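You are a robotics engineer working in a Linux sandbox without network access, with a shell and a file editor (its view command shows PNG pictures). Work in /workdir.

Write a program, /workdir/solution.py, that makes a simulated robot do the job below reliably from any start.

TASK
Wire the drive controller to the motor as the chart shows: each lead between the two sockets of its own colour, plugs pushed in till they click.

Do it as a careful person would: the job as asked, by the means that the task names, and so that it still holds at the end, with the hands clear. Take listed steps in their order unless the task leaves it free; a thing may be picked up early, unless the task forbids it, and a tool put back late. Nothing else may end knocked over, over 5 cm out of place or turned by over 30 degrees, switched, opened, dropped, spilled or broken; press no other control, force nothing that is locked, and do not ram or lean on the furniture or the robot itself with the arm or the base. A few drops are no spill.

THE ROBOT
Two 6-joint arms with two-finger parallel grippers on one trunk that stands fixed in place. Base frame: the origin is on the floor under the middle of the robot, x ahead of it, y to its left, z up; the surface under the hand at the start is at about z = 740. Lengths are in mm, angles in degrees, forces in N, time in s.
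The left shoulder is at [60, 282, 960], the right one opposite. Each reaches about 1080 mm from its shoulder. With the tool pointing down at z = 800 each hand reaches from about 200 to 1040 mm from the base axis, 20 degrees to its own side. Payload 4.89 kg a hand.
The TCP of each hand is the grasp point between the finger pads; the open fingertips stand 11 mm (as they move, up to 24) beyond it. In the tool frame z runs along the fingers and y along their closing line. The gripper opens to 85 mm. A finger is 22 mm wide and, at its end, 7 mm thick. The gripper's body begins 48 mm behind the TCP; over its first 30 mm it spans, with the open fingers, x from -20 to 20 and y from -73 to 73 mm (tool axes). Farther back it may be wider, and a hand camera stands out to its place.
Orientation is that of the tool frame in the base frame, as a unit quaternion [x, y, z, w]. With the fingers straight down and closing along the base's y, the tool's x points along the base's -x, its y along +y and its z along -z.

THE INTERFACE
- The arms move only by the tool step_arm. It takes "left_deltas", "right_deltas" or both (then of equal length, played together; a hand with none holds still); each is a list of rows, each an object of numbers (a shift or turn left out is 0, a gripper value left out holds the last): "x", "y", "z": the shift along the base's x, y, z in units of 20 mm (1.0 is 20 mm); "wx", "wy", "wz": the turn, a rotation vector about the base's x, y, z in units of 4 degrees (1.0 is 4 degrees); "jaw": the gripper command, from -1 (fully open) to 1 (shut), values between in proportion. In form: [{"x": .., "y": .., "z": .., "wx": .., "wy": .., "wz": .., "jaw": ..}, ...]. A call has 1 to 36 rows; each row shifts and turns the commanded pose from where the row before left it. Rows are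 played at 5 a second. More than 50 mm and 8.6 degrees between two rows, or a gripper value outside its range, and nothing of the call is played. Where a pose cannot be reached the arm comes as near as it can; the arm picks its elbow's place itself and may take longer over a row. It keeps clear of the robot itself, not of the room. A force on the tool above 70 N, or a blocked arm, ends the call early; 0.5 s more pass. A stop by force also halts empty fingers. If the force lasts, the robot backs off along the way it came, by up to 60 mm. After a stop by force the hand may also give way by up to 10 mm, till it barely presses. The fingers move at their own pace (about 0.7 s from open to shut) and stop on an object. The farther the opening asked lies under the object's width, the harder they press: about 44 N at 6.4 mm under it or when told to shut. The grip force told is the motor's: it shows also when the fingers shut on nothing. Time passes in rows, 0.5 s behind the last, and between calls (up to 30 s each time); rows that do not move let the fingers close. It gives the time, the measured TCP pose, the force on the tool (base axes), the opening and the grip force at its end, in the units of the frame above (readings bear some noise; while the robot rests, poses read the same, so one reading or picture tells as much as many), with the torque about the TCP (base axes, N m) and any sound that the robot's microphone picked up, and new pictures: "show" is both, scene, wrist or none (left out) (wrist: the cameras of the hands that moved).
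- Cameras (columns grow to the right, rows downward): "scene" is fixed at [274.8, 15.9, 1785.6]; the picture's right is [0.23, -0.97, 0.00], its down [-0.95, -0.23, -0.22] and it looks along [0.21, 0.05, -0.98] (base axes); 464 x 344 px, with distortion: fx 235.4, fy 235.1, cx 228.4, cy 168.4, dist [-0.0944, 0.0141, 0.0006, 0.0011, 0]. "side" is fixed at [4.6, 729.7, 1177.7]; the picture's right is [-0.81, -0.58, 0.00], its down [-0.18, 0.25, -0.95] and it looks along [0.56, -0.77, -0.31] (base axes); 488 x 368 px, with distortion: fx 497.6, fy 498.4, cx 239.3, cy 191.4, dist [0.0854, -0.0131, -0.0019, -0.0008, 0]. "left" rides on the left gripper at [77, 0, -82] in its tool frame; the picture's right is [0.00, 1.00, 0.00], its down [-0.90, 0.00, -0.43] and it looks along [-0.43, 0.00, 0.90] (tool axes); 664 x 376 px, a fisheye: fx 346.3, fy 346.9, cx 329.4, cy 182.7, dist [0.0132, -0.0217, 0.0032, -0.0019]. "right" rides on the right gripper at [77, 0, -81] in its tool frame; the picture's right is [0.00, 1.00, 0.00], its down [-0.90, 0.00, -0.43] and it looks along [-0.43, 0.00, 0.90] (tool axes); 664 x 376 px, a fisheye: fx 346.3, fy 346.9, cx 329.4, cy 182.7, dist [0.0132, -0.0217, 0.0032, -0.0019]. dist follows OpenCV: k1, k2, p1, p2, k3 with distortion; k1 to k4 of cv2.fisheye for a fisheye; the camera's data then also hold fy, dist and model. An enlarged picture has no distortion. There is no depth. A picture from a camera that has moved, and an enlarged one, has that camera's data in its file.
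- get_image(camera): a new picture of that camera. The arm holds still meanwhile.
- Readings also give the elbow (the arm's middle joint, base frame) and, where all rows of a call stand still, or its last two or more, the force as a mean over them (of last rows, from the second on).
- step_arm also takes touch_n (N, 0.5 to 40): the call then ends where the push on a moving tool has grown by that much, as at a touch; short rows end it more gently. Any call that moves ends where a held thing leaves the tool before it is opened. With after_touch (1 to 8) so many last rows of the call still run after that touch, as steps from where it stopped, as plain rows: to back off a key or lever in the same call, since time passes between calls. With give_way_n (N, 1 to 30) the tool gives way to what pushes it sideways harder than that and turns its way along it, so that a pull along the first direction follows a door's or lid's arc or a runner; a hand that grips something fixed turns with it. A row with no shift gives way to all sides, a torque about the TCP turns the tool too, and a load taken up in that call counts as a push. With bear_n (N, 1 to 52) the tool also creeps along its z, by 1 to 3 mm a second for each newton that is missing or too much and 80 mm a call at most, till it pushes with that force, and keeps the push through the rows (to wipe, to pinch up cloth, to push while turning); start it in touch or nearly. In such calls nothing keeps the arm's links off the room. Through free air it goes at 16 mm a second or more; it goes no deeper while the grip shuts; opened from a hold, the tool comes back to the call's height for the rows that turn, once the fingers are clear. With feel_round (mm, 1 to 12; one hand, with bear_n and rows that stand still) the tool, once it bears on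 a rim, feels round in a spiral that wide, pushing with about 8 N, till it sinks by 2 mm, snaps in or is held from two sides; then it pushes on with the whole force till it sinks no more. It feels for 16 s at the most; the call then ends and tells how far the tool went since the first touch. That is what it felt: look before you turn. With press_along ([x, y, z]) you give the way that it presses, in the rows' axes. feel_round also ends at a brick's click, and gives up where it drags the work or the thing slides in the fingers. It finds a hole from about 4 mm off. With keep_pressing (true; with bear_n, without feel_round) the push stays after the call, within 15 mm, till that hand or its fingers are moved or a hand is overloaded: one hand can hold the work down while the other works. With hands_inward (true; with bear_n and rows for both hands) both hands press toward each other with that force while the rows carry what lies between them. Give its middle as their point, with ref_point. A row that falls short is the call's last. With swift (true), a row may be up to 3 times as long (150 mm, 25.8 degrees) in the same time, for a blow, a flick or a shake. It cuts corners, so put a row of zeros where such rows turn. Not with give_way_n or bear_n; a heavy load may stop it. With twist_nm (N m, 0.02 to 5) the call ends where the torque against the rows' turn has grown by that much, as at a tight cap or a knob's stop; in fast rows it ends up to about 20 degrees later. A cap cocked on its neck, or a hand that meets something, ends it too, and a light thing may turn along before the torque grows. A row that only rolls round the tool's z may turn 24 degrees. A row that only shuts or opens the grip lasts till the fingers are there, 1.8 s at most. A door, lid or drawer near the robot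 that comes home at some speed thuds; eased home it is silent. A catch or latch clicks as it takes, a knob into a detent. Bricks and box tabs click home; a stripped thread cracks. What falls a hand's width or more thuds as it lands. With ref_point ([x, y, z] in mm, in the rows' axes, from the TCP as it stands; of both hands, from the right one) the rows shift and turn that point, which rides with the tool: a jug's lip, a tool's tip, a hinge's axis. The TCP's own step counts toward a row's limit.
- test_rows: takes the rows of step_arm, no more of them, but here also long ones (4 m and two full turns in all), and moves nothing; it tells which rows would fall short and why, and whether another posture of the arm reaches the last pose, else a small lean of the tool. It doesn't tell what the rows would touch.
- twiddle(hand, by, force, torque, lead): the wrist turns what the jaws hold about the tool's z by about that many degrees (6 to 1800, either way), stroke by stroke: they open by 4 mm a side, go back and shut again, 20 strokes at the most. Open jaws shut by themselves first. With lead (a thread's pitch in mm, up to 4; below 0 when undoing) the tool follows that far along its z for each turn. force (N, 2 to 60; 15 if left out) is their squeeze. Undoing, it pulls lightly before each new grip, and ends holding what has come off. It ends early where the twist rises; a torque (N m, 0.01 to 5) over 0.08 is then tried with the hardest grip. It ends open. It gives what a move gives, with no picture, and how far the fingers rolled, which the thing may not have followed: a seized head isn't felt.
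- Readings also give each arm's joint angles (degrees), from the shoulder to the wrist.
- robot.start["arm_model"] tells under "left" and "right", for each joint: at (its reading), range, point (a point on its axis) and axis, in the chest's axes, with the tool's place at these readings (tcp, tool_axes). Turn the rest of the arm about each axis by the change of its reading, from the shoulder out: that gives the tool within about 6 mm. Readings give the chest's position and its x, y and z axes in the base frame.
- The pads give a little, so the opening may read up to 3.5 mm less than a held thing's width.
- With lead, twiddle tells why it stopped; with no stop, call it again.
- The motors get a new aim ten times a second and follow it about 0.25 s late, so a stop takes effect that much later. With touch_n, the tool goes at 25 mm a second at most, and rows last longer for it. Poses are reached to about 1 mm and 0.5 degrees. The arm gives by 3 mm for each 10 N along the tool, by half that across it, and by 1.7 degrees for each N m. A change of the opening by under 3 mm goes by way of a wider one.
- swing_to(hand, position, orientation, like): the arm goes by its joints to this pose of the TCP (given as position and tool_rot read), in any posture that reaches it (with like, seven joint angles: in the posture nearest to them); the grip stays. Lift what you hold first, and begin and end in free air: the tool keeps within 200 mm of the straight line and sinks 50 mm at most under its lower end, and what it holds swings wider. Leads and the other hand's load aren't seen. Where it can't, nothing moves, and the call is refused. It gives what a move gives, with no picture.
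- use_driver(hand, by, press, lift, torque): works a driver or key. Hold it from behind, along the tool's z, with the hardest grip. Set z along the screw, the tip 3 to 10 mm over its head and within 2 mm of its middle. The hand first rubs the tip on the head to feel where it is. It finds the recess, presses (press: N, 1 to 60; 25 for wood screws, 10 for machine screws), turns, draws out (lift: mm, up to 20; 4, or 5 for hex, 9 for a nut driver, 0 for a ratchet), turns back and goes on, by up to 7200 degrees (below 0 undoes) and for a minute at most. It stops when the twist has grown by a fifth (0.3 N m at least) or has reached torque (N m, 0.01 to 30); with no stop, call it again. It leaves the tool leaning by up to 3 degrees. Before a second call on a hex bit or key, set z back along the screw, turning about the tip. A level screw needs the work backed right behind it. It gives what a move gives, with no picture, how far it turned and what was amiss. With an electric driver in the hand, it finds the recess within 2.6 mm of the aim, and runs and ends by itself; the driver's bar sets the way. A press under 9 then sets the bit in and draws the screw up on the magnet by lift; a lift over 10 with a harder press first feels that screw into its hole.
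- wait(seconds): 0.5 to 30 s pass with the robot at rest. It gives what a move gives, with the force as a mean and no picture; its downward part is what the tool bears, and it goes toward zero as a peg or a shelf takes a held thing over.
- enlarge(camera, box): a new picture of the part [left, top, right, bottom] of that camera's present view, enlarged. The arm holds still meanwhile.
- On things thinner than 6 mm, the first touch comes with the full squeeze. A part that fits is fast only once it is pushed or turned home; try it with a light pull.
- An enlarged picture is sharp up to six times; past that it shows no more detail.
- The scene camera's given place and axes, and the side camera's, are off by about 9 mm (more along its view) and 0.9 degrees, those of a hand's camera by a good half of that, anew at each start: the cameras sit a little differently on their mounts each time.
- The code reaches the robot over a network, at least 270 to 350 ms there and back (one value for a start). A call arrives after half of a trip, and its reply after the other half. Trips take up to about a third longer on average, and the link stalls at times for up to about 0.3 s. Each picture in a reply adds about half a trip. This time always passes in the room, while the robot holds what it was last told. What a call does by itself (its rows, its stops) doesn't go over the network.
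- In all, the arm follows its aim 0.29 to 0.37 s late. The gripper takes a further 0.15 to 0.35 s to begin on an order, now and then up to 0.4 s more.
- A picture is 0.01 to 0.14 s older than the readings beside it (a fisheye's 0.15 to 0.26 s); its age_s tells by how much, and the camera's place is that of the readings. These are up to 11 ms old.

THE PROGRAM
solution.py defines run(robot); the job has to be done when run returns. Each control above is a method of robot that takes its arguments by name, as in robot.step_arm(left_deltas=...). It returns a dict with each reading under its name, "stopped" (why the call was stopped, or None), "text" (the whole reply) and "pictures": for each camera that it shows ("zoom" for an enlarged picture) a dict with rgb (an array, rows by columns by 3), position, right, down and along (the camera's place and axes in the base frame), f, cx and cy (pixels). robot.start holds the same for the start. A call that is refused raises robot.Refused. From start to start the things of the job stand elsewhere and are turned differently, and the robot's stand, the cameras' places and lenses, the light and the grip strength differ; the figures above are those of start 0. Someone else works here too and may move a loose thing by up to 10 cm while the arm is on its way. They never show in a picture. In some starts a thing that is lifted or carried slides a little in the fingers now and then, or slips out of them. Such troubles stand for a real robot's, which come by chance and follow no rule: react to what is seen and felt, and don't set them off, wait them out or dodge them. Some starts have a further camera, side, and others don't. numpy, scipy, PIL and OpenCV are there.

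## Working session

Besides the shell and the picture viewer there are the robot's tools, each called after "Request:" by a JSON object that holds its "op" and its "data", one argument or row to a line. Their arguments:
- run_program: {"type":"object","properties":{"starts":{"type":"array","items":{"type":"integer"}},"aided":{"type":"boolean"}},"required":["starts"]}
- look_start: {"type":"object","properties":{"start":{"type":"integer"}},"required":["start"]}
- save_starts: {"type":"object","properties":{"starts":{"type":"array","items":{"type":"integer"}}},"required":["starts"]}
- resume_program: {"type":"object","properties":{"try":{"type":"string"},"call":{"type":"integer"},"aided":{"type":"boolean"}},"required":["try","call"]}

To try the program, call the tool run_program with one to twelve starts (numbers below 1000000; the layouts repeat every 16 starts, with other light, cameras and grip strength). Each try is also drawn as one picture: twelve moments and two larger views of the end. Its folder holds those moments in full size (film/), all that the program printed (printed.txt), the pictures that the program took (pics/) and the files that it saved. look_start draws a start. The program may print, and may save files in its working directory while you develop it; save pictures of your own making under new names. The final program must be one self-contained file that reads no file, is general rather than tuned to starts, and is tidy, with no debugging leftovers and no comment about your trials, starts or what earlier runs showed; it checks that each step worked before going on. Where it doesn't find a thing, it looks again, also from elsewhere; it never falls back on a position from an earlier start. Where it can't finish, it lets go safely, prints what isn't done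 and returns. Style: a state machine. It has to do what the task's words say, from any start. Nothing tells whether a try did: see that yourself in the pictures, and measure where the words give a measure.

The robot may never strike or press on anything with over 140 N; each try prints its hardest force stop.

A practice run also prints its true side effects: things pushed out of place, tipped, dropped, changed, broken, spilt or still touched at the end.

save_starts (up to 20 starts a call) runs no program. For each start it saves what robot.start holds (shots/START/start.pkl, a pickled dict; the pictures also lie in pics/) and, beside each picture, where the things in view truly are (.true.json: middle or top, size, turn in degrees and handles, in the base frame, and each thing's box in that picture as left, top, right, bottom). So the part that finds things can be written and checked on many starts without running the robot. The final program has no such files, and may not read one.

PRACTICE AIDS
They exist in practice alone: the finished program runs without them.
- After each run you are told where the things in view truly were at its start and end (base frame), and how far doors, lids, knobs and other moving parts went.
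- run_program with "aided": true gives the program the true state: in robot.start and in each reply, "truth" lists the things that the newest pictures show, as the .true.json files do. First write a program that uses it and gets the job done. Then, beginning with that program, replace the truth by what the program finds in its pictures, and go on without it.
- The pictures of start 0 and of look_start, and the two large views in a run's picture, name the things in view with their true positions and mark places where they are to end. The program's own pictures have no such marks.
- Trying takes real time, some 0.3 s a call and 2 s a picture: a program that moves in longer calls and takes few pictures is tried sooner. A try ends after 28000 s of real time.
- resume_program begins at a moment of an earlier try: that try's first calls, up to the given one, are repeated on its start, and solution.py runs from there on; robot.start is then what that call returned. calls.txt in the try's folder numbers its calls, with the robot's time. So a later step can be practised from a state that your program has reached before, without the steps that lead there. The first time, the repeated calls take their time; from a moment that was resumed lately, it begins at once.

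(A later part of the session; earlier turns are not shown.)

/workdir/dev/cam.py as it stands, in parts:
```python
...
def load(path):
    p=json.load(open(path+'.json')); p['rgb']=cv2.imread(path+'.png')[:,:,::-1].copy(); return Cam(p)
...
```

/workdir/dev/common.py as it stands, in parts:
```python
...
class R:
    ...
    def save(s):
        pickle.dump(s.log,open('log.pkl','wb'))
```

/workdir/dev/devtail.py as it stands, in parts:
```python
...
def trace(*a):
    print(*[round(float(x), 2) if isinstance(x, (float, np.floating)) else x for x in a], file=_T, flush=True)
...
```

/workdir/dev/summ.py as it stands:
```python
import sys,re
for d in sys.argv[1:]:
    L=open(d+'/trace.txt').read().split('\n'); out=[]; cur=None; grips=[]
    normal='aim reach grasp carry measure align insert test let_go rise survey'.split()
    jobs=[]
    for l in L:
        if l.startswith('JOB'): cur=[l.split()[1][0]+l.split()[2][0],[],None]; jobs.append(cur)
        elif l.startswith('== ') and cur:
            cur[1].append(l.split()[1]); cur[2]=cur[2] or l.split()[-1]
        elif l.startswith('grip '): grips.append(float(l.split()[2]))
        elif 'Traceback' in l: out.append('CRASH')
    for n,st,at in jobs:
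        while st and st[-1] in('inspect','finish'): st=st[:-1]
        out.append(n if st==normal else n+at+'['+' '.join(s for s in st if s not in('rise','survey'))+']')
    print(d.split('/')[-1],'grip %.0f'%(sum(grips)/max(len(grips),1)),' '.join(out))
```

Request:
{"op": "run_program", "data": {
  "starts": [18,19,20,21,23,24,27,28,30,31,45,38],
  "aided": true
}}

```text
start 18: the program ran to its end; ended at 460 s after 192 calls; force stops 0; side effects: none; picture: runs/011_start18/film.png
truly, at the start (base frame, mm): yellow lead middle [490.0, -103.0, 743.0]; yellow plug middle [556.0, 1.0, 748.0], turned -83.0 degrees; yellow plug middle [580.0, -188.0, 748.0], turned -83.0 degrees; green lead middle [431.0, -96.0, 744.0]; green plug middle [546.0, 45.0, 748.0], turned -92.0 degrees; green plug middle [533.0, -245.0, 748.0], turned -94.0 degrees; blue lead middle [427.0, -117.0, 744.0]; blue plug middle [523.0, 104.0, 748.0], turned -72.0 degrees; blue plug middle [609.0, -275.0, 748.0], turned -79.0 degrees; white lead middle [396.0, -82.0, 742.0]; white plug middle [571.0, 158.0, 748.0], turned -92.0 degrees; white plug middle [558.0, -332.0, 748.0], turned -92.0 degrees
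truly, at the end (base frame, mm): yellow lead middle [585.0, -116.0, 771.0]; yellow plug middle [648.0, 4.0, 780.0], turned -88.0 degrees; yellow plug middle [649.0, -234.0, 780.0], turned -92.0 degrees; green lead middle [533.0, -64.0, 758.0]; green plug middle [649.0, 55.0, 780.0], turned -90.0 degrees; green plug middle [649.0, -185.0, 780.0], turned -90.0 degrees; blue lead middle [524.0, -104.0, 754.0]; blue plug middle [649.0, 105.0, 780.0], turned -90.0 degrees; blue plug middle [649.0, -334.0, 780.0], turned -93.0 degrees; white lead middle [462.0, -78.0, 751.0]; white plug middle [650.0, 155.0, 780.0], turned -90.0 degrees; white plug middle [650.0, -285.0, 780.0], turned -90.0 degrees

start 19: the program ran to its end; ended at 536 s after 231 calls; force stops 0; side effects: none; picture: runs/011_start19/film.png
truly, at the start (base frame, mm): yellow lead middle [376.0, -167.0, 743.0]; yellow plug middle [465.0, -81.0, 748.0], turned -96.0 degrees; yellow plug middle [445.0, -270.0, 748.0], turned -96.0 degrees; green lead middle [354.0, -186.0, 743.0]; green plug middle [457.0, -37.0, 748.0], turned -88.0 degrees; green plug middle [467.0, -327.0, 748.0], turned -88.0 degrees; blue lead middle [343.0, -180.0, 743.0]; blue plug middle [483.0, 13.0, 748.0], turned -91.0 degrees; blue plug middle [478.0, -377.0, 748.0], turned -91.0 degrees; white lead middle [301.0, -179.0, 742.0]; white plug middle [482.0, 57.0, 748.0], turned -93.0 degrees; white plug middle [457.0, -432.0, 748.0], turned -93.0 degrees
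truly, at the end (base frame, mm): yellow lead middle [484.0, -215.0, 773.0]; yellow plug middle [548.0, -96.0, 780.0], turned -88.0 degrees; yellow plug middle [549.0, -334.0, 780.0], turned -91.0 degrees; green lead middle [434.0, -166.0, 759.0]; green plug middle [549.0, -45.0, 780.0], turned -90.0 degrees; green plug middle [549.0, -285.0, 780.0], turned -89.0 degrees; blue lead middle [424.0, -205.0, 753.0]; blue plug middle [548.0, 5.0, 780.0], turned -90.0 degrees; blue plug middle [549.0, -434.0, 780.0], turned -91.0 degrees; white lead middle [362.0, -175.0, 751.0]; white plug middle [550.0, 55.0, 780.0], turned -90.0 degrees; white plug middle [551.0, -385.0, 780.0], turned -90.0 degrees

start 20: the program ran to its end; ended at 511 s after 207 calls; force stops 0; side effects: none; picture: runs/011_start20/film.png
truly, at the start (base frame, mm): yellow lead middle [466.0, -2.0, 743.0]; yellow plug middle [523.0, 107.0, 748.0], turned -78.0 degrees; yellow plug middle [563.0, -79.0, 748.0], turned -78.0 degrees; green lead middle [367.0, -15.0, 744.0]; green plug middle [435.0, 151.0, 748.0], turned -77.0 degrees; green plug middle [509.0, -134.0, 748.0], turned -77.0 degrees; blue lead middle [394.0, -7.0, 744.0]; blue plug middle [563.0, 184.0, 748.0], turned -87.0 degrees; blue plug middle [509.0, -201.0, 748.0], turned -91.0 degrees; white lead middle [342.0, 16.0, 742.0]; white plug middle [548.0, 230.0, 748.0], turned -99.0 degrees; white plug middle [469.0, -253.0, 748.0], turned -99.0 degrees
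truly, at the end (base frame, mm): yellow lead middle [534.0, -16.0, 768.0]; yellow plug middle [598.0, 104.0, 780.0], turned -86.0 degrees; yellow plug middle [598.0, -135.0, 779.0], turned -91.0 degrees; green lead middle [482.0, 37.0, 758.0]; green plug middle [599.0, 155.0, 780.0], turned -90.0 degrees; green plug middle [598.0, -85.0, 779.0], turned -89.0 degrees; blue lead middle [472.0, -19.0, 752.0]; blue plug middle [599.0, 205.0, 780.0], turned -90.0 degrees; blue plug middle [599.0, -235.0, 780.0], turned -90.0 degrees; white lead middle [412.0, 23.0, 751.0]; white plug middle [600.0, 255.0, 780.0], turned -90.0 degrees; white plug middle [600.0, -185.0, 780.0], turned -90.0 degrees

start 21: the program ran to its end; ended at 452 s after 192 calls; force stops 0; side effects: none; picture: runs/011_start21/film.png
truly, at the start (base frame, mm): yellow lead middle [484.0, -78.0, 743.0]; yellow plug middle [489.0, 45.0, 748.0], turned -53.0 degrees; yellow plug middle [604.0, -106.0, 748.0], turned -53.0 degrees; green lead middle [416.0, -49.0, 743.0]; green plug middle [514.0, 104.0, 748.0], turned -86.0 degrees; green plug middle [535.0, -185.0, 748.0], turned -86.0 degrees; blue lead middle [390.0, -60.0, 744.0]; blue plug middle [514.0, 146.0, 748.0], turned -86.0 degrees; blue plug middle [540.0, -243.0, 748.0], turned -86.0 degrees; white lead middle [414.0, -71.0, 742.0]; white plug middle [558.0, 188.0, 748.0], turned -84.0 degrees; white plug middle [605.0, -300.0, 748.0], turned -85.0 degrees
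truly, at the end (base frame, mm): yellow lead middle [585.0, -64.0, 771.0]; yellow plug middle [649.0, 55.0, 780.0], turned -89.0 degrees; yellow plug middle [649.0, -185.0, 780.0], turned -91.0 degrees; green lead middle [533.0, -14.0, 758.0]; green plug middle [649.0, 105.0, 780.0], turned -90.0 degrees; green plug middle [649.0, -135.0, 780.0], turned -90.0 degrees; blue lead middle [519.0, -61.0, 753.0]; blue plug middle [649.0, 155.0, 780.0], turned -90.0 degrees; blue plug middle [649.0, -285.0, 780.0], turned -90.0 degrees; white lead middle [473.0, -55.0, 750.0]; white plug middle [650.0, 205.0, 780.0], turned -90.0 degrees; white plug middle [650.0, -235.0, 780.0], turned -90.0 degrees

start 23: the program ran to its end; ended at 444 s after 186 calls; force stops 0; side effects: none; picture: runs/011_start23/film.png
truly, at the start (base frame, mm): yellow lead middle [451.0, -76.0, 745.0]; yellow plug middle [552.0, -6.0, 748.0], turned -103.0 degrees; yellow plug middle [509.0, -172.0, 749.0], turned -93.0 degrees; green lead middle [468.0, -116.0, 745.0]; green plug middle [554.0, 37.0, 748.0], turned -85.0 degrees; green plug middle [598.0, -243.0, 748.0], turned -81.0 degrees; blue lead middle [468.0, -92.0, 744.0]; blue plug middle [613.0, 94.0, 748.0], turned -92.0 degrees; blue plug middle [596.0, -296.0, 748.0], turned -93.0 degrees; white lead middle [366.0, -69.0, 731.0]; white plug middle [565.0, 154.0, 748.0], turned -97.0 degrees; white plug middle [501.0, -332.0, 748.0], turned -97.0 degrees
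truly, at the end (base frame, mm): yellow lead middle [581.0, -113.0, 768.0]; yellow plug middle [649.0, 4.0, 780.0], turned -88.0 degrees; yellow plug middle [648.0, -234.0, 780.0], turned -93.0 degrees; green lead middle [563.0, -91.0, 764.0]; green plug middle [648.0, 55.0, 780.0], turned -90.0 degrees; green plug middle [649.0, -185.0, 780.0], turned -90.0 degrees; blue lead middle [551.0, -126.0, 760.0]; blue plug middle [648.0, 105.0, 780.0], turned -90.0 degrees; blue plug middle [649.0, -335.0, 780.0], turned -90.0 degrees; white lead middle [462.0, -68.0, 751.0]; white plug middle [650.0, 155.0, 780.0], turned -90.0 degrees; white plug middle [650.0, -285.0, 780.0], turned -90.0 degrees

start 24: the program ran to its end; ended at 452 s after 188 calls; force stops 0; side effects: none; picture: runs/011_start24/film.png
truly, at the start (base frame, mm): yellow lead middle [392.0, -106.0, 743.0]; yellow plug middle [452.0, 1.0, 748.0], turned -79.0 degrees; yellow plug middle [486.0, -186.0, 748.0], turned -79.0 degrees; green lead middle [380.0, -75.0, 743.0]; green plug middle [503.0, 58.0, 748.0], turned -96.0 degrees; green plug middle [473.0, -231.0, 748.0], turned -96.0 degrees; blue lead middle [342.0, -73.0, 743.0]; blue plug middle [491.0, 113.0, 748.0], turned -93.0 degrees; blue plug middle [467.0, -277.0, 748.0], turned -93.0 degrees; white lead middle [265.0, -54.0, 727.0]; white plug middle [457.0, 173.0, 748.0], turned -96.0 degrees; white plug middle [408.0, -314.0, 748.0], turned -96.0 degrees; aerosol can middle [880.0, 470.0, 837.0], turned -104.0 degrees
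truly, at the end (base frame, mm): yellow lead middle [484.0, -115.0, 773.0]; yellow plug middle [549.0, 4.0, 780.0], turned -88.0 degrees; yellow plug middle [548.0, -235.0, 780.0], turned -91.0 degrees; green lead middle [438.0, -77.0, 756.0]; green plug middle [549.0, 55.0, 780.0], turned -90.0 degrees; green plug middle [548.0, -187.0, 780.0], turned -86.0 degrees; blue lead middle [424.0, -116.0, 752.0]; blue plug middle [549.0, 105.0, 780.0], turned -90.0 degrees; blue plug middle [549.0, -335.0, 780.0], turned -90.0 degrees; white lead middle [362.0, -61.0, 750.0]; white plug middle [550.0, 155.0, 780.0], turned -90.0 degrees; white plug middle [550.0, -285.0, 780.0], turned -90.0 degrees

start 27: the program ran to its end; ended at 463 s after 198 calls; force stops 0; side effects: none; picture: runs/011_start27/film.png
truly, at the start (base frame, mm): yellow lead middle [397.0, -70.0, 743.0]; yellow plug middle [489.0, 13.0, 748.0], turned -98.0 degrees; yellow plug middle [461.0, -175.0, 748.0], turned -98.0 degrees; green lead middle [331.0, -106.0, 745.0]; green plug middle [383.0, 59.0, 749.0], turned -74.0 degrees; green plug middle [489.0, -202.0, 748.0], turned -72.0 degrees; blue lead middle [364.0, -95.0, 743.0]; blue plug middle [495.0, 105.0, 748.0], turned -88.0 degrees; blue plug middle [507.0, -284.0, 748.0], turned -88.0 degrees; white lead middle [291.0, -97.0, 742.0]; white plug middle [456.0, 151.0, 748.0], turned -89.0 degrees; white plug middle [462.0, -339.0, 748.0], turned -89.0 degrees
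truly, at the end (base frame, mm): yellow lead middle [479.0, -120.0, 775.0]; yellow plug middle [547.0, 2.0, 780.0], turned -83.0 degrees; yellow plug middle [547.0, -233.0, 781.0], turned -95.0 degrees; green lead middle [434.0, -64.0, 755.0]; green plug middle [549.0, 55.0, 780.0], turned -90.0 degrees; green plug middle [548.0, -185.0, 778.0], turned -90.0 degrees; blue lead middle [421.0, -108.0, 753.0]; blue plug middle [549.0, 105.0, 780.0], turned -90.0 degrees; blue plug middle [549.0, -335.0, 780.0], turned -91.0 degrees; white lead middle [364.0, -87.0, 750.0]; white plug middle [550.0, 155.0, 779.0], turned -90.0 degrees; white plug middle [550.0, -285.0, 780.0], turned -90.0 degrees

start 28: the program ran to its end; ended at 442 s after 186 calls; force stops 0; side effects: none; picture: runs/011_start28/film.png
truly, at the start (base frame, mm): yellow lead middle [392.0, -214.0, 743.0]; yellow plug middle [453.0, -107.0, 748.0], turned -80.0 degrees; yellow plug middle [486.0, -294.0, 748.0], turned -80.0 degrees; green lead middle [351.0, -212.0, 743.0]; green plug middle [446.0, -58.0, 748.0], turned -85.0 degrees; green plug middle [472.0, -347.0, 748.0], turned -85.0 degrees; blue lead middle [336.0, -197.0, 743.0]; blue plug middle [483.0, -9.0, 748.0], turned -93.0 degrees; blue plug middle [464.0, -398.0, 748.0], turned -93.0 degrees; white lead middle [276.0, -237.0, 740.0]; white plug middle [399.0, 34.0, 748.0], turned -80.0 degrees; white plug middle [485.0, -449.0, 748.0], turned -80.0 degrees
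truly, at the end (base frame, mm): yellow lead middle [485.0, -214.0, 770.0]; yellow plug middle [549.0, -95.0, 780.0], turned -89.0 degrees; yellow plug middle [549.0, -334.0, 780.0], turned -93.0 degrees; green lead middle [433.0, -165.0, 757.0]; green plug middle [549.0, -45.0, 780.0], turned -90.0 degrees; green plug middle [549.0, -285.0, 780.0], turned -90.0 degrees; blue lead middle [422.0, -207.0, 755.0]; blue plug middle [549.0, 5.0, 780.0], turned -90.0 degrees; blue plug middle [549.0, -434.0, 780.0], turned -91.0 degrees; white lead middle [371.0, -199.0, 751.0]; white plug middle [550.0, 55.0, 780.0], turned -90.0 degrees; white plug middle [551.0, -385.0, 780.0], turned -90.0 degrees

start 30: the program ran to its end; ended at 480 s after 203 calls; force stops 0; side effects: none; picture: runs/011_start30/film.png
truly, at the start (base frame, mm): yellow lead middle [365.0, -63.0, 746.0]; yellow plug middle [479.0, -6.0, 748.0], turned -110.0 degrees; yellow plug middle [398.0, -179.0, 749.0], turned -112.0 degrees; green lead middle [372.0, -113.0, 743.0]; green plug middle [471.0, 37.0, 748.0], turned -86.0 degrees; green plug middle [490.0, -250.0, 748.0], turned -87.0 degrees; blue lead middle [317.0, -120.0, 743.0]; blue plug middle [426.0, 92.0, 748.0], turned -82.0 degrees; blue plug middle [480.0, -294.0, 748.0], turned -82.0 degrees; white lead middle [280.0, -71.0, 741.0]; white plug middle [481.0, 148.0, 748.0], turned -98.0 degrees; white plug middle [412.0, -338.0, 748.0], turned -98.0 degrees
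truly, at the end (base frame, mm): yellow lead middle [485.0, -115.0, 774.0]; yellow plug middle [549.0, 5.0, 780.0], turned -89.0 degrees; yellow plug middle [549.0, -234.0, 780.0], turned -92.0 degrees; green lead middle [433.0, -68.0, 755.0]; green plug middle [548.0, 55.0, 778.0], turned -90.0 degrees; green plug middle [549.0, -185.0, 780.0], turned -90.0 degrees; blue lead middle [419.0, -111.0, 752.0]; blue plug middle [549.0, 105.0, 780.0], turned -90.0 degrees; blue plug middle [549.0, -335.0, 780.0], turned -90.0 degrees; white lead middle [362.0, -71.0, 750.0]; white plug middle [550.0, 155.0, 780.0], turned -90.0 degrees; white plug middle [551.0, -285.0, 780.0], turned -90.0 degrees

start 31: the program ran to its end; ended at 479 s after 209 calls; force stops 0; side effects: none; picture: runs/011_start31/film.png
truly, at the start (base frame, mm): yellow lead middle [419.0, -83.0, 743.0]; yellow plug middle [512.0, -1.0, 748.0], turned -99.0 degrees; yellow plug middle [482.0, -189.0, 748.0], turned -99.0 degrees; green lead middle [329.0, -59.0, 743.0]; green plug middle [457.0, 69.0, 748.0], turned -99.0 degrees; green plug middle [412.0, -216.0, 748.0], turned -97.0 degrees; blue lead middle [322.0, -106.0, 745.0]; blue plug middle [393.0, 117.0, 748.0], turned -72.0 degrees; blue plug middle [515.0, -252.0, 748.0], turned -75.0 degrees; white lead middle [306.0, -117.0, 742.0]; white plug middle [467.0, 138.0, 748.0], turned -88.0 degrees; white plug middle [482.0, -352.0, 748.0], turned -88.0 degrees; aerosol can middle [880.0, 470.0, 837.0], turned -104.0 degrees
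truly, at the end (base frame, mm): yellow lead middle [485.0, -115.0, 770.0]; yellow plug middle [549.0, 5.0, 780.0], turned -89.0 degrees; yellow plug middle [549.0, -234.0, 780.0], turned -92.0 degrees; green lead middle [433.0, -62.0, 757.0]; green plug middle [549.0, 55.0, 780.0], turned -90.0 degrees; green plug middle [549.0, -185.0, 780.0], turned -90.0 degrees; blue lead middle [421.0, -108.0, 754.0]; blue plug middle [549.0, 105.0, 780.0], turned -90.0 degrees; blue plug middle [548.0, -334.0, 779.0], turned -93.0 degrees; white lead middle [368.0, -95.0, 750.0]; white plug middle [550.0, 155.0, 780.0], turned -90.0 degrees; white plug middle [550.0, -285.0, 780.0], turned -90.0 degrees

start 45: the program ran to its end; ended at 870 s after 361 calls; force stops 0; side effects: none; picture: runs/011_start45/film.png
truly, at the start (base frame, mm): yellow lead middle [336.0, 34.0, 743.0]; yellow plug middle [430.0, 113.0, 748.0], turned -100.0 degrees; yellow plug middle [396.0, -74.0, 748.0], turned -100.0 degrees; green lead middle [262.0, 31.0, 746.0]; green plug middle [388.0, 163.0, 748.0], turned -95.0 degrees; green plug middle [353.0, -123.0, 748.0], turned -95.0 degrees; blue lead middle [318.0, 98.0, 743.0]; blue plug middle [443.0, 301.0, 748.0], turned -86.0 degrees; blue plug middle [469.0, -89.0, 748.0], turned -86.0 degrees; white lead middle [281.0, -12.0, 742.0]; white plug middle [422.0, 249.0, 748.0], turned -84.0 degrees; white plug middle [470.0, -239.0, 748.0], turned -84.0 degrees; aerosol can middle [830.0, 570.0, 837.0], turned -104.0 degrees
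truly, at the end (base frame, mm): yellow lead middle [439.0, -21.0, 772.0]; yellow plug middle [499.0, 105.0, 780.0], turned -89.0 degrees; yellow plug middle [499.0, -135.0, 780.0], turned -91.0 degrees; green lead middle [382.0, 31.0, 758.0]; green plug middle [499.0, 155.0, 780.0], turned -90.0 degrees; green plug middle [499.0, -85.0, 780.0], turned -90.0 degrees; blue lead middle [372.0, -12.0, 753.0]; blue plug middle [499.0, 205.0, 780.0], turned -90.0 degrees; blue plug middle [498.0, -234.0, 780.0], turned -92.0 degrees; white lead middle [322.0, 6.0, 749.0]; white plug middle [500.0, 255.0, 780.0], turned -90.0 degrees; white plug middle [500.0, -185.0, 779.0], turned -90.0 degrees

start 38: the program ran to its end; ended at 580 s after 236 calls; force stops 0; side effects: none; picture: runs/011_start38/film.png
truly, at the start (base frame, mm): yellow lead middle [295.0, 20.0, 747.0]; yellow plug middle [343.0, 144.0, 754.0], turned -66.0 degrees; yellow plug middle [392.0, -61.0, 749.0], turned -79.0 degrees; green lead middle [348.0, 38.0, 744.0]; green plug middle [456.0, 189.0, 748.0], turned -84.0 degrees; green plug middle [459.0, -99.0, 748.0], turned -86.0 degrees; blue lead middle [271.0, -69.0, 746.0]; blue plug middle [450.0, 89.0, 748.0], turned -102.0 degrees; blue plug middle [365.0, -284.0, 748.0], turned -100.0 degrees; white lead middle [294.0, -105.0, 742.0]; white plug middle [458.0, 143.0, 748.0], turned -89.0 degrees; white plug middle [467.0, -346.0, 748.0], turned -89.0 degrees; wire reel middle [820.0, -640.0, 770.0], turned -76.0 degrees
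truly, at the end (base frame, mm): yellow lead middle [433.0, -116.0, 771.0]; yellow plug middle [498.0, 4.0, 780.0], turned -87.0 degrees; yellow plug middle [499.0, -235.0, 780.0], turned -91.0 degrees; green lead middle [386.0, -63.0, 755.0]; green plug middle [499.0, 55.0, 780.0], turned -90.0 degrees; green plug middle [498.0, -186.0, 779.0], turned -88.0 degrees; blue lead middle [405.0, -122.0, 761.0]; blue plug middle [499.0, 105.0, 780.0], turned -90.0 degrees; blue plug middle [499.0, -335.0, 780.0], turned -90.0 degrees; white lead middle [320.0, -94.0, 750.0]; white plug middle [500.0, 155.0, 780.0], turned -90.0 degrees; white plug middle [500.0, -285.0, 780.0], turned -90.0 degrees
```

```bash
cd /workdir; python3 dev/summ.py runs/011_*
```

```text
011_start18 grip 29 ry lg ly rg lb lw rb rw
011_start19 grip 39 rg rb ly lg lb lw ry rw@162[aim reach grasp let_go] rw@173[aim reach grasp let_go] rw ly@210[regrip grasp straighten insert test let_go]
011_start20 grip 34 rb lw ly rw lb lg rg@144[aim reach grasp carry set_down let_go] ry rg
011_start21 grip 44 rw ly lg lb lw ry rg rb
011_start23 grip 30 rb rg lg ly lb lw rw ry
011_start24 grip 43 rg rb ly lb lw lg rw ry
011_start27 grip 45 rb lg ry ly rg@96[aim reach grasp carry measure align insert withdraw measure align insert test let_go] lb lw rw
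011_start28 grip 31 rb ry lg lb lw ly rg rw
011_start30 grip 26 lg rg lb rb ly@94[aim reach grasp] lw rw ly@144[aim reach grasp] ry ly
011_start31 grip 21 rb lg lb ry ly rg lw rw@160[aim reach grasp let_go] rw@171[aim reach grasp let_go] rw
011_start38 grip 35 ly rw lb lg lw rb rg ry@162[aim reach grasp] ry@171[aim reach grasp] ry@180[aim reach grasp] ry@189[aim reach grasp tow let_go] ry@201[aim reach grasp] ry
011_start45 grip 22 lw rw ly ry lg lb rb@137[aim reach grasp carry set_down let_go] rb@151[aim reach grasp carry set_down let_go] rb@165[aim reach grasp carry set_down let_go] rb@179[aim reach] rb@187[aim reach grasp let_go] rb@198[aim reach grasp let_go] rb@209[aim reach grasp carry let_go] rg rb@245[aim reach grasp tow let_go] rb@257[aim reach grasp carry measure align insert test let_go inspect] ry@288[aim reach grasp let_go] ry ly@322[aim reach grasp tow let_go] ly
```

```bash
cd /workdir; cat > dev/job.sh <<'E'
#!/bin/bash
# job.sh run "JOB pattern" : the trace of one job
awk -v p="JOB $2" 'index($0,p)==1{f=1} f{print} f&&/== survey/{exit}' runs/$1/trace.txt | grep -v "^== \(reach\|grasp\|align\|insert\|test\|rise\|survey\|measure\|carry\)" | sed 's/stopped in row.*/STOP/; s/  */ /g' | cut -c1-${3:-150}
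E
chmod +x dev/job.sh; grep -c pop runs/011_*/trace.txt | tr '\n' ' '; echo; grep "pop\|thud" runs/011_start45/trace.txt runs/011_start27/trace.txt| cut -c1-100; grep COSTS runs/011_start45/trace.txt | head -7 | cut -c1-160; for k in 1 2 4 5 7; do dev/job.sh 011_start45 "right blue $k"; done
```

```text
runs/011_start18/trace.txt:0 runs/011_start19/trace.txt:0 runs/011_start20/trace.txt:0 runs/011_start21/trace.txt:0 runs/011_start23/trace.txt:0 runs/011_start24/trace.txt:0 runs/011_start27/trace.txt:0 runs/011_start28/trace.txt:0 runs/011_start30/trace.txt:0 runs/011_start31/trace.txt:0 runs/011_start38/trace.txt:0 runs/011_start45/trace.txt:2 
runs/011_start45/trace.txt:   call 184 step_arm pop stopped in row 15 (right hand): the force on the
runs/011_start45/trace.txt:   call 218 step_arm pop 
COSTS [('ly', 0.0), ('ry', -0.1), ('lg', 0.0), ('rg', 19.6), ('lb', 0.5), ('rb', 21.1), ('lw', -0.5), ('rw', -0.4)]
COSTS [('ly', 0.0), ('ry', 0.1), ('lg', 0.0), ('rg', 19.6), ('lb', 0.0), ('rb', 21.0), ('rw', -0.3)]
COSTS [('ly', 0.0), ('ry', 0.1), ('lg', 0.0), ('rg', 19.6), ('lb', 0.0), ('rb', 0.7)]
COSTS [('ry', -0.2), ('lg', 0.0), ('rg', 19.9), ('lb', 0.0), ('rb', 0.7)]
COSTS [('lg', 0.0), ('rg', 19.3), ('lb', 0.0), ('rb', 0.7)]
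COSTS [('rg', 19.3), ('lb', 0.0), ('rb', 0.7)]
COSTS [('rg', 19.3), ('rb', 0.7)]
JOB right blue 1 PLUG_IN
== aim 339.5 @137
aim [470.37 -88.75 744.81 0.2 0.13 4.26] 0.98 TRUE [469.0, -89.0, 748.0] 4.0 90
plan PLUG_IN 4 25.05 False [-4 0]
reach [-1.38 -0.05 16.62] [ 0.4 -0.3 0.1] TRUE [469.0, -89.0, 748.0] 4.0 90
down [0.62 1.25 1.32] [-0.6 -0.2 -1.6]
grip 16.3 21.5 bare 1.0 TRUE [469.0, -88.0, 748.0] 5.0 90
 call 146 step_arm STOP
carry [ 4.1 4. -1. ] 16.3 TRUE [453.0, -137.0, 801.0] 2.0 91
== set_down 362.4 @146
 call 147 step_arm STOP
 call 148 step_arm STOP
== let_go 366.3 @148
JOB right blue 2 PLUG_IN
== aim 372.9 @151
aim [ 457.57 -102.5 745.09 -0.09 -0.22 5.11] 0.96 TRUE [456.0, -102.0, 748.0] 5.0 90
plan PLUG_IN 4 25.02 False [-4 0]
reach [-1.49 0.25 16.62] [-0.5 -0.3 0.1] TRUE [456.0, -102.0, 748.0] 5.0 90
down [ 0.41 0.55 -0.08] [-0.3 0. -0.3]
grip 16.2 21.4 bare 1.0 TRUE [456.0, -102.0, 748.0] 5.0 90
 call 160 step_arm STOP
carry [ 3.7 3.5 -1.6] 16.2 TRUE [447.0, -135.0, 802.0] 4.0 90
== set_down 395.9 @160
 call 161 step_arm STOP
 call 162 step_arm STOP
== let_go 399.9 @162
JOB right blue 4 PLUG_IN
== aim 438.8 @179
aim [ 450.16 -120.56 748.95 -0.62 2.77 3.45] 0.96 TRUE [448.0, -120.0, 751.0] 3.0 80
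plan TOW 31 22.0 True [-19 12]
 call 184 step_arm pop STOP
reach [ 4.28 6.42 13.35] [ 0.4 -0.7 0.4] TRUE [449.0, -113.0, 751.0] 6.0 81
JOB right blue 5 PLUG_IN
== aim 457.9 @187
aim [ 450.8 -107.99 749.84 -7.16 1.26 8.89] 0.89 TRUE [449.0, -108.0, 751.0] 10.0 81
plan PLUG_IN 4 26.49 True [-4 4]
reach [ 2.15 0.2 12.76] [-0.1 -0.5 -0.2] TRUE [449.0, -108.0, 750.0] 9.0 81
down [-0.85 0.3 -0.44] [-0.3 -0.1 0.1]
grip 17.7 21.8 bare 1.0 TRUE [449.0, -107.0, 750.0] 9.0 82
== let_go 479.6 @195
JOB right blue 7 PLUG_IN
== aim 515.2 @209
aim [450.81 -99.05 748.37 -1.62 2.17 14.17] 0.9 TRUE [449.0, -99.0, 751.0] 14.0 81
plan PLUG_IN 4 25.29 True [-4 4]
reach [ 0.07 -0.37 12.23] [-0.4 0. -0.7] TRUE [449.0, -99.0, 749.0] 15.0 85
down [-0.73 -0.67 -0.07] [ 0.1 0. -0.3]
grip 17.1 21.5 bare 1.0 TRUE [449.0, -99.0, 750.0] 15.0 82
 call 218 step_arm pop 
carry [-0.04 -0.12 -0.39] 17.7 TRUE [416.0, -233.0, 804.0] 0.0 81
== let_go 548.0 @219
```

```bash
cd /workdir; python3 - <<'E'
from PIL import Image
import glob
fs=[f for f in sorted(glob.glob('runs/011_start45/map*.png')) if Image.open(f).width>400]
print(len(fs))
ims=[Image.open(f).crop((250,0,780,300)) for f in fs[:12]]
W=Image.new('RGB',(530*3,300*4))
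for k,i in enumerate(ims): W.paste(i,((k%3)*530,(k//3)*300))
W.save('/tmp/m.png')
E
```

```text
20
```

View /tmp/m.png

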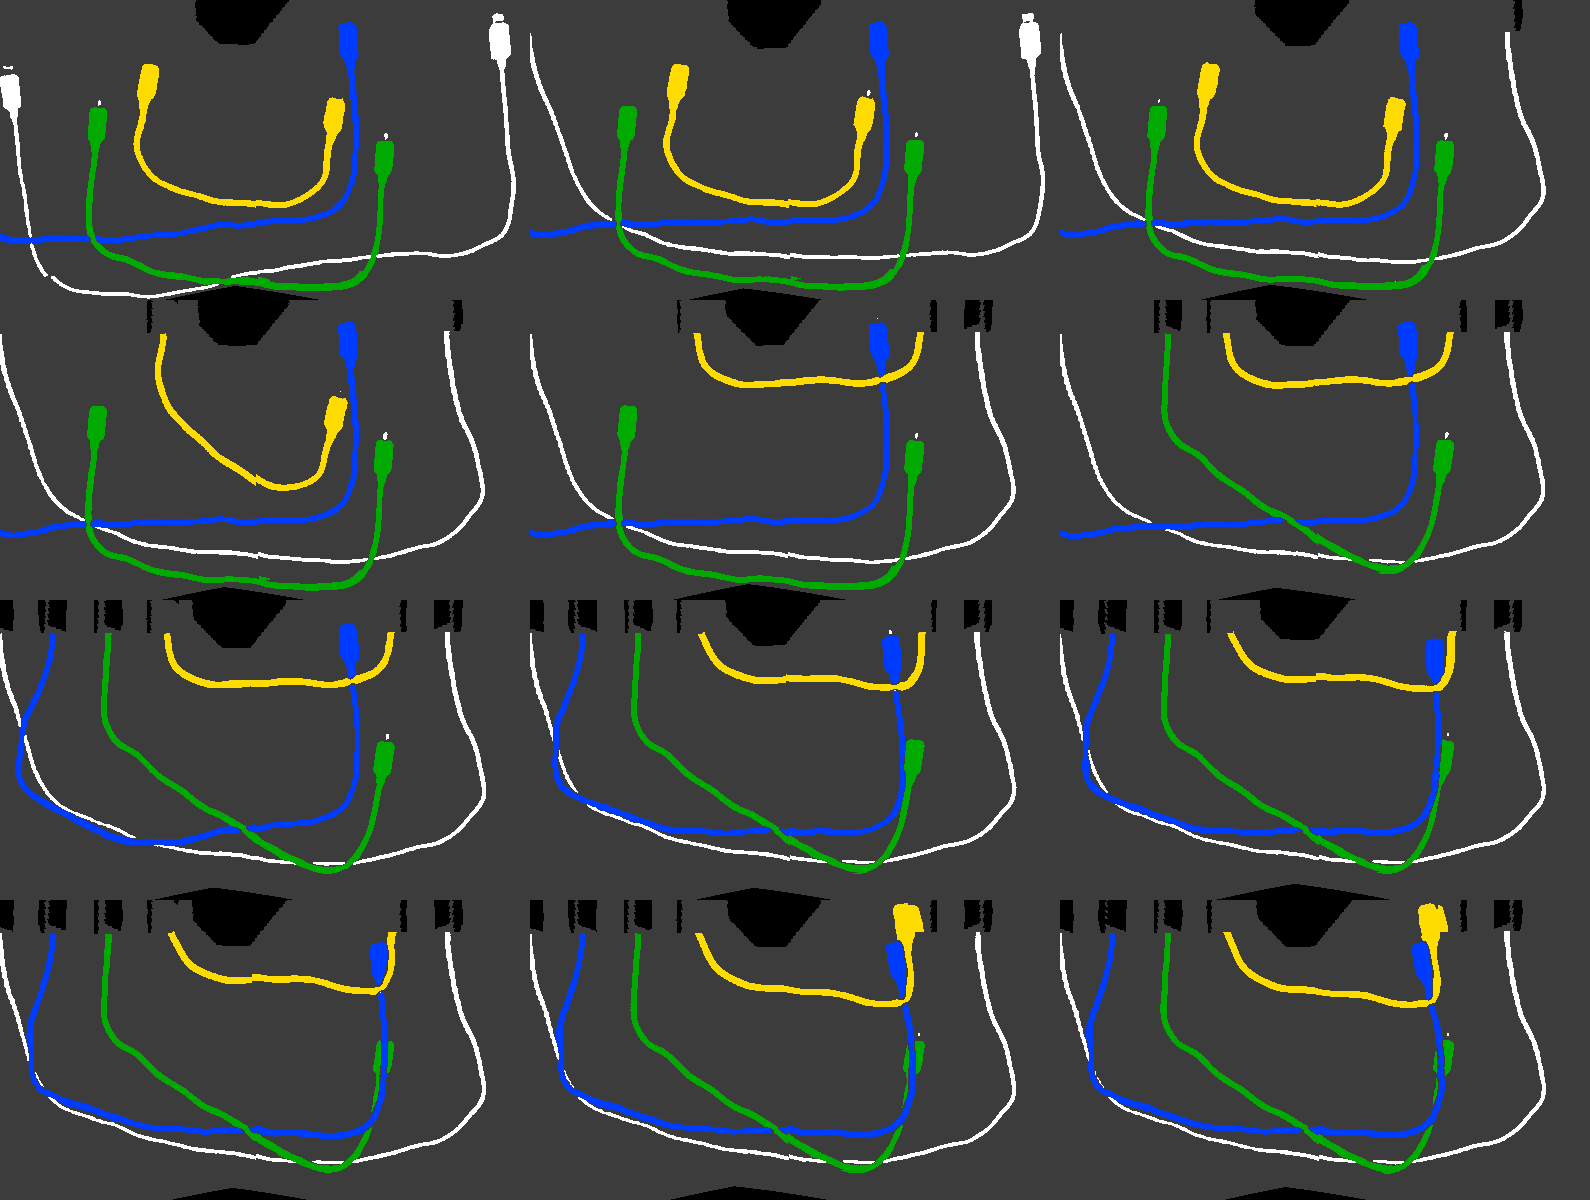

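```bash
cd /workdir; cat > dev/troubles.py <<'E'
import sys,pickle,re,numpy as np
for d in sys.argv[1:]:
    L=pickle.load(open(d+'/log.pkl','rb'))['log']; last={}; ev=[]
    for i,(n,kw,o) in enumerate(L):
        T=[t for t in o.get('truth') or [] if not t['name'].endswith('lead')]
        if i==0:
            for t in T: last.setdefault(t['name'],[]).append(np.array(t['centre']))
        elif i<11:
            for t in T:
                if t['name'] in last and len(last[t['name']])==(2 if 'plug' in t['name'] else 1) and min(np.linalg.norm(p-t['centre']) for p in last[t['name']])>6: ev.append((i+1,t['name'],t['centre'])); last.pop(t['name'])
    held=[]
    for l in open(d+'/trace.txt'):
        if l.startswith('held'):
            v=[float(x) for x in re.findall(r'\[([^\]]*)\]',l)[1].split()]
            if abs(v[0])>2.2 or abs(v[2])>2.8 or abs(v[4])>3.5: held.append([round(v[k],1) for k in (0,2,4)])
    print(d[5:],ev,held)
E
python3 dev/troubles.py runs/01[01]_*; dev/job.sh 011_start19 "right white 1"; dev/job.sh 011_start31 "right white 1";  dev/job.sh 011_start38 "right yellow 1"; dev/job.sh 011_start30 "left yellow 1"; dev/job.sh 011_start20 "right green 1"; dev/job.sh 011_start27 "right green 1" | head -16; grep "^seat" runs/011_start27/trace.txt runs/011_start19/trace.txt -h | grep "yellow\|green" | head -5
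```

```text
010_start16 [] []
010_start17 [] [[2.3, -2.8, -9.2]]
010_start22 [] []
010_start25 [] [[-1.1, 1.7, 4.0]]
010_start26 [] [[3.0, -4.4, -13.6], [-1.8, 4.9, 11.7]]
010_start29 [] [[1.2, -1.2, -4.0]]
011_start18 [] []
011_start19 [] []
011_start20 [] [[-1.8, 2.0, 6.4]]
011_start21 [] []
011_start23 [] [[-0.1, -0.4, 3.6]]
011_start24 [] [[1.5, -1.7, -3.7]]
011_start27 [] [[-2.6, 3.9, 6.2], [1.9, -2.0, -4.4]]
011_start28 [] []
011_start30 [] [[-1.9, 3.7, 5.9]]
011_start31 [] []
011_start38 [] [[0.7, -0.7, 3.6]]
011_start45 [] []
JOB right white 1 PLUG_IN
== aim 386.1 @162
aim [ 456.18 -432.58 748.97 0.67 0.84 -3.25] 0.74 TRUE [457.0, -432.0, 748.0] -3.0 90
plan PLUG_IN 4 27.15 True [ -4 -12]
reach [ 1.21 1.05 12.73] [ 0.2 -0.7 -0.1] TRUE [457.0, -432.0, 748.0] -3.0 90
down [-0.49 -0.75 -0.87] [ 0.4 -1. 0.2]
grip 17.9 39.0 bare 0.46 TRUE [457.0, -433.0, 748.0] -3.0 90
== let_go 404.5 @170
JOB right white 1 PLUG_IN
== aim 373.5 @160
aim [ 480.49 -352.19 747.13 0.1 4.05 1.6 ] 0.93 TRUE [482.0, -352.0, 748.0] 2.0 90
plan PLUG_IN 4 27.0 True [-4 0]
reach [ 2.01 0.1 11.88] [-0.7 0.1 -0.6] TRUE [482.0, -352.0, 748.0] 2.0 90
down [-1.09 -0.3 -0.92] [-0.1 -0.6 0.4]
grip 17.8 20.8 bare 0.6 TRUE [482.0, -352.0, 748.0] 1.0 90
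== let_go 390.2 @168
JOB right yellow 1 PLUG_IN
== aim 408.0 @162
aim [ 420.37 -197.58 749.22 -0.06 2.12 -26.86] 0.87 TRUE [420.0, -197.0, 749.0] -27.0 87
plan PLUG_IN 4 25.11 True [ 0 -10]
reach [-0.6 -0.52 12.78] [ 1.2 -1.4 0.4] TRUE [420.0, -194.0, 749.0] -26.0 88
 call 169 step_arm STOP
down [ 0.4 -0.12 9.28] [-0.5 -0.5 1.9]
JOB left yellow 1 PLUG_IN
== aim 232.4 @94
aim [530.22 -5.44 749.13 0.37 0.66 -39.25] 0.99 TRUE [530.0, -6.0, 748.0] -39.0 90
plan PLUG_IN 4 25.03 False [-4 0]
reach [ 0.78 -0.29 15.87] [ 0.5 -0.8 -0.1] TRUE [530.0, -6.0, 748.0] -39.0 90
 call 101 step_arm STOP
down [ 0.18 -0.09 15.57] [-0.6 0.1 0. ]
JOB right green 1 MOVE_ASIDE
== aim 366.7 @144
aim [ 566.81 -138.1 745.15 0.19 -1.03 3.71] 0.92 TRUE [567.0, -138.0, 748.0] 4.0 90
plan MOVE_ASIDE 4 25.03 False [-4 0]
reach [ 0.88 1.36 15.83] [-0.1 -0.2 0.4] TRUE [567.0, -138.0, 748.0] 4.0 90
down [0.48 0.16 0.63] [-0.6 -0.5 -0.8]
grip 16.1 34.2 bare 1.0 TRUE [567.0, -138.0, 748.0] 4.0 90
carry [-0.19 0.29 -0.05] 16.1 TRUE [567.0, -138.0, 801.0] 4.0 90
== set_down 387.2 @153
 call 155 step_arm STOP
== let_go 394.3 @155
JOB right green 1 PLUG_IN
== aim 235.1 @96
aim [ 516.91 -196.34 748.22 -0.22 0.52 14.35] 0.89 TRUE [516.0, -197.0, 748.0] 15.0 90
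plan PLUG_IN 4 25.03 False [-4 0]
reach [ 0.36 0.73 16.28] [0.6 0.1 0.6] TRUE [516.0, -197.0, 748.0] 15.0 90
down [-0.04 0.73 0.18] [-1.3 -0.2 3.1]
grip 15.9 44.6 bare 1.0 TRUE [516.0, -196.0, 748.0] 15.0 90
carry [ 6.78 2.06 -2.31] 15.9 TRUE [468.0, -185.0, 802.0] 0.0 94
held [-3.74 0. 18.39] [-2.63 0.71 3.85 0. 6.19 -0.11] 0.83 [ 466.3 -184.09 806.27 0.14 5.99 -0.23] TRUE [468.0, -185.0, 802.0] 0.0 94
error [2.24 0.23 1.11]
error [ 0.74 -0.52 0.12]
error [ 0.75 -0.41 0.13]
push depth 1.52 [-9.63 -1.48 4.74] TRUE [543.0, -185.0, 776.0] 0.0 99
== withdraw 271.9 @110
held [-1.12 0.73 14.54] [ 1.87 -0.11 -1.97 0.01 -4.4 -0.01] 0.81 [ 474.34 -185.33 800.32 -0.08 -4.61 0.31] TRUE [475.0, -186.0, 798.0] 1.0 100
error [ 1.4 -0.36 -0.79]
seat left yellow [-1.21 -2.    0.42 -1.56  1.08  6.5 ] 0.66
seat left green [ 0.37  0.32 -0.   -0.53  0.07 -0.95] 0.69
seat right yellow [-1.26  2.23  0.89 -0.14  2.5  -5.62] 0.99
seat right green [-0.66  0.   -1.39  2.01 -4.22  0.33] 0.77
seat left yellow [-2.32 -0.47  1.64 -4.55  2.66  2.34] 0.72
```

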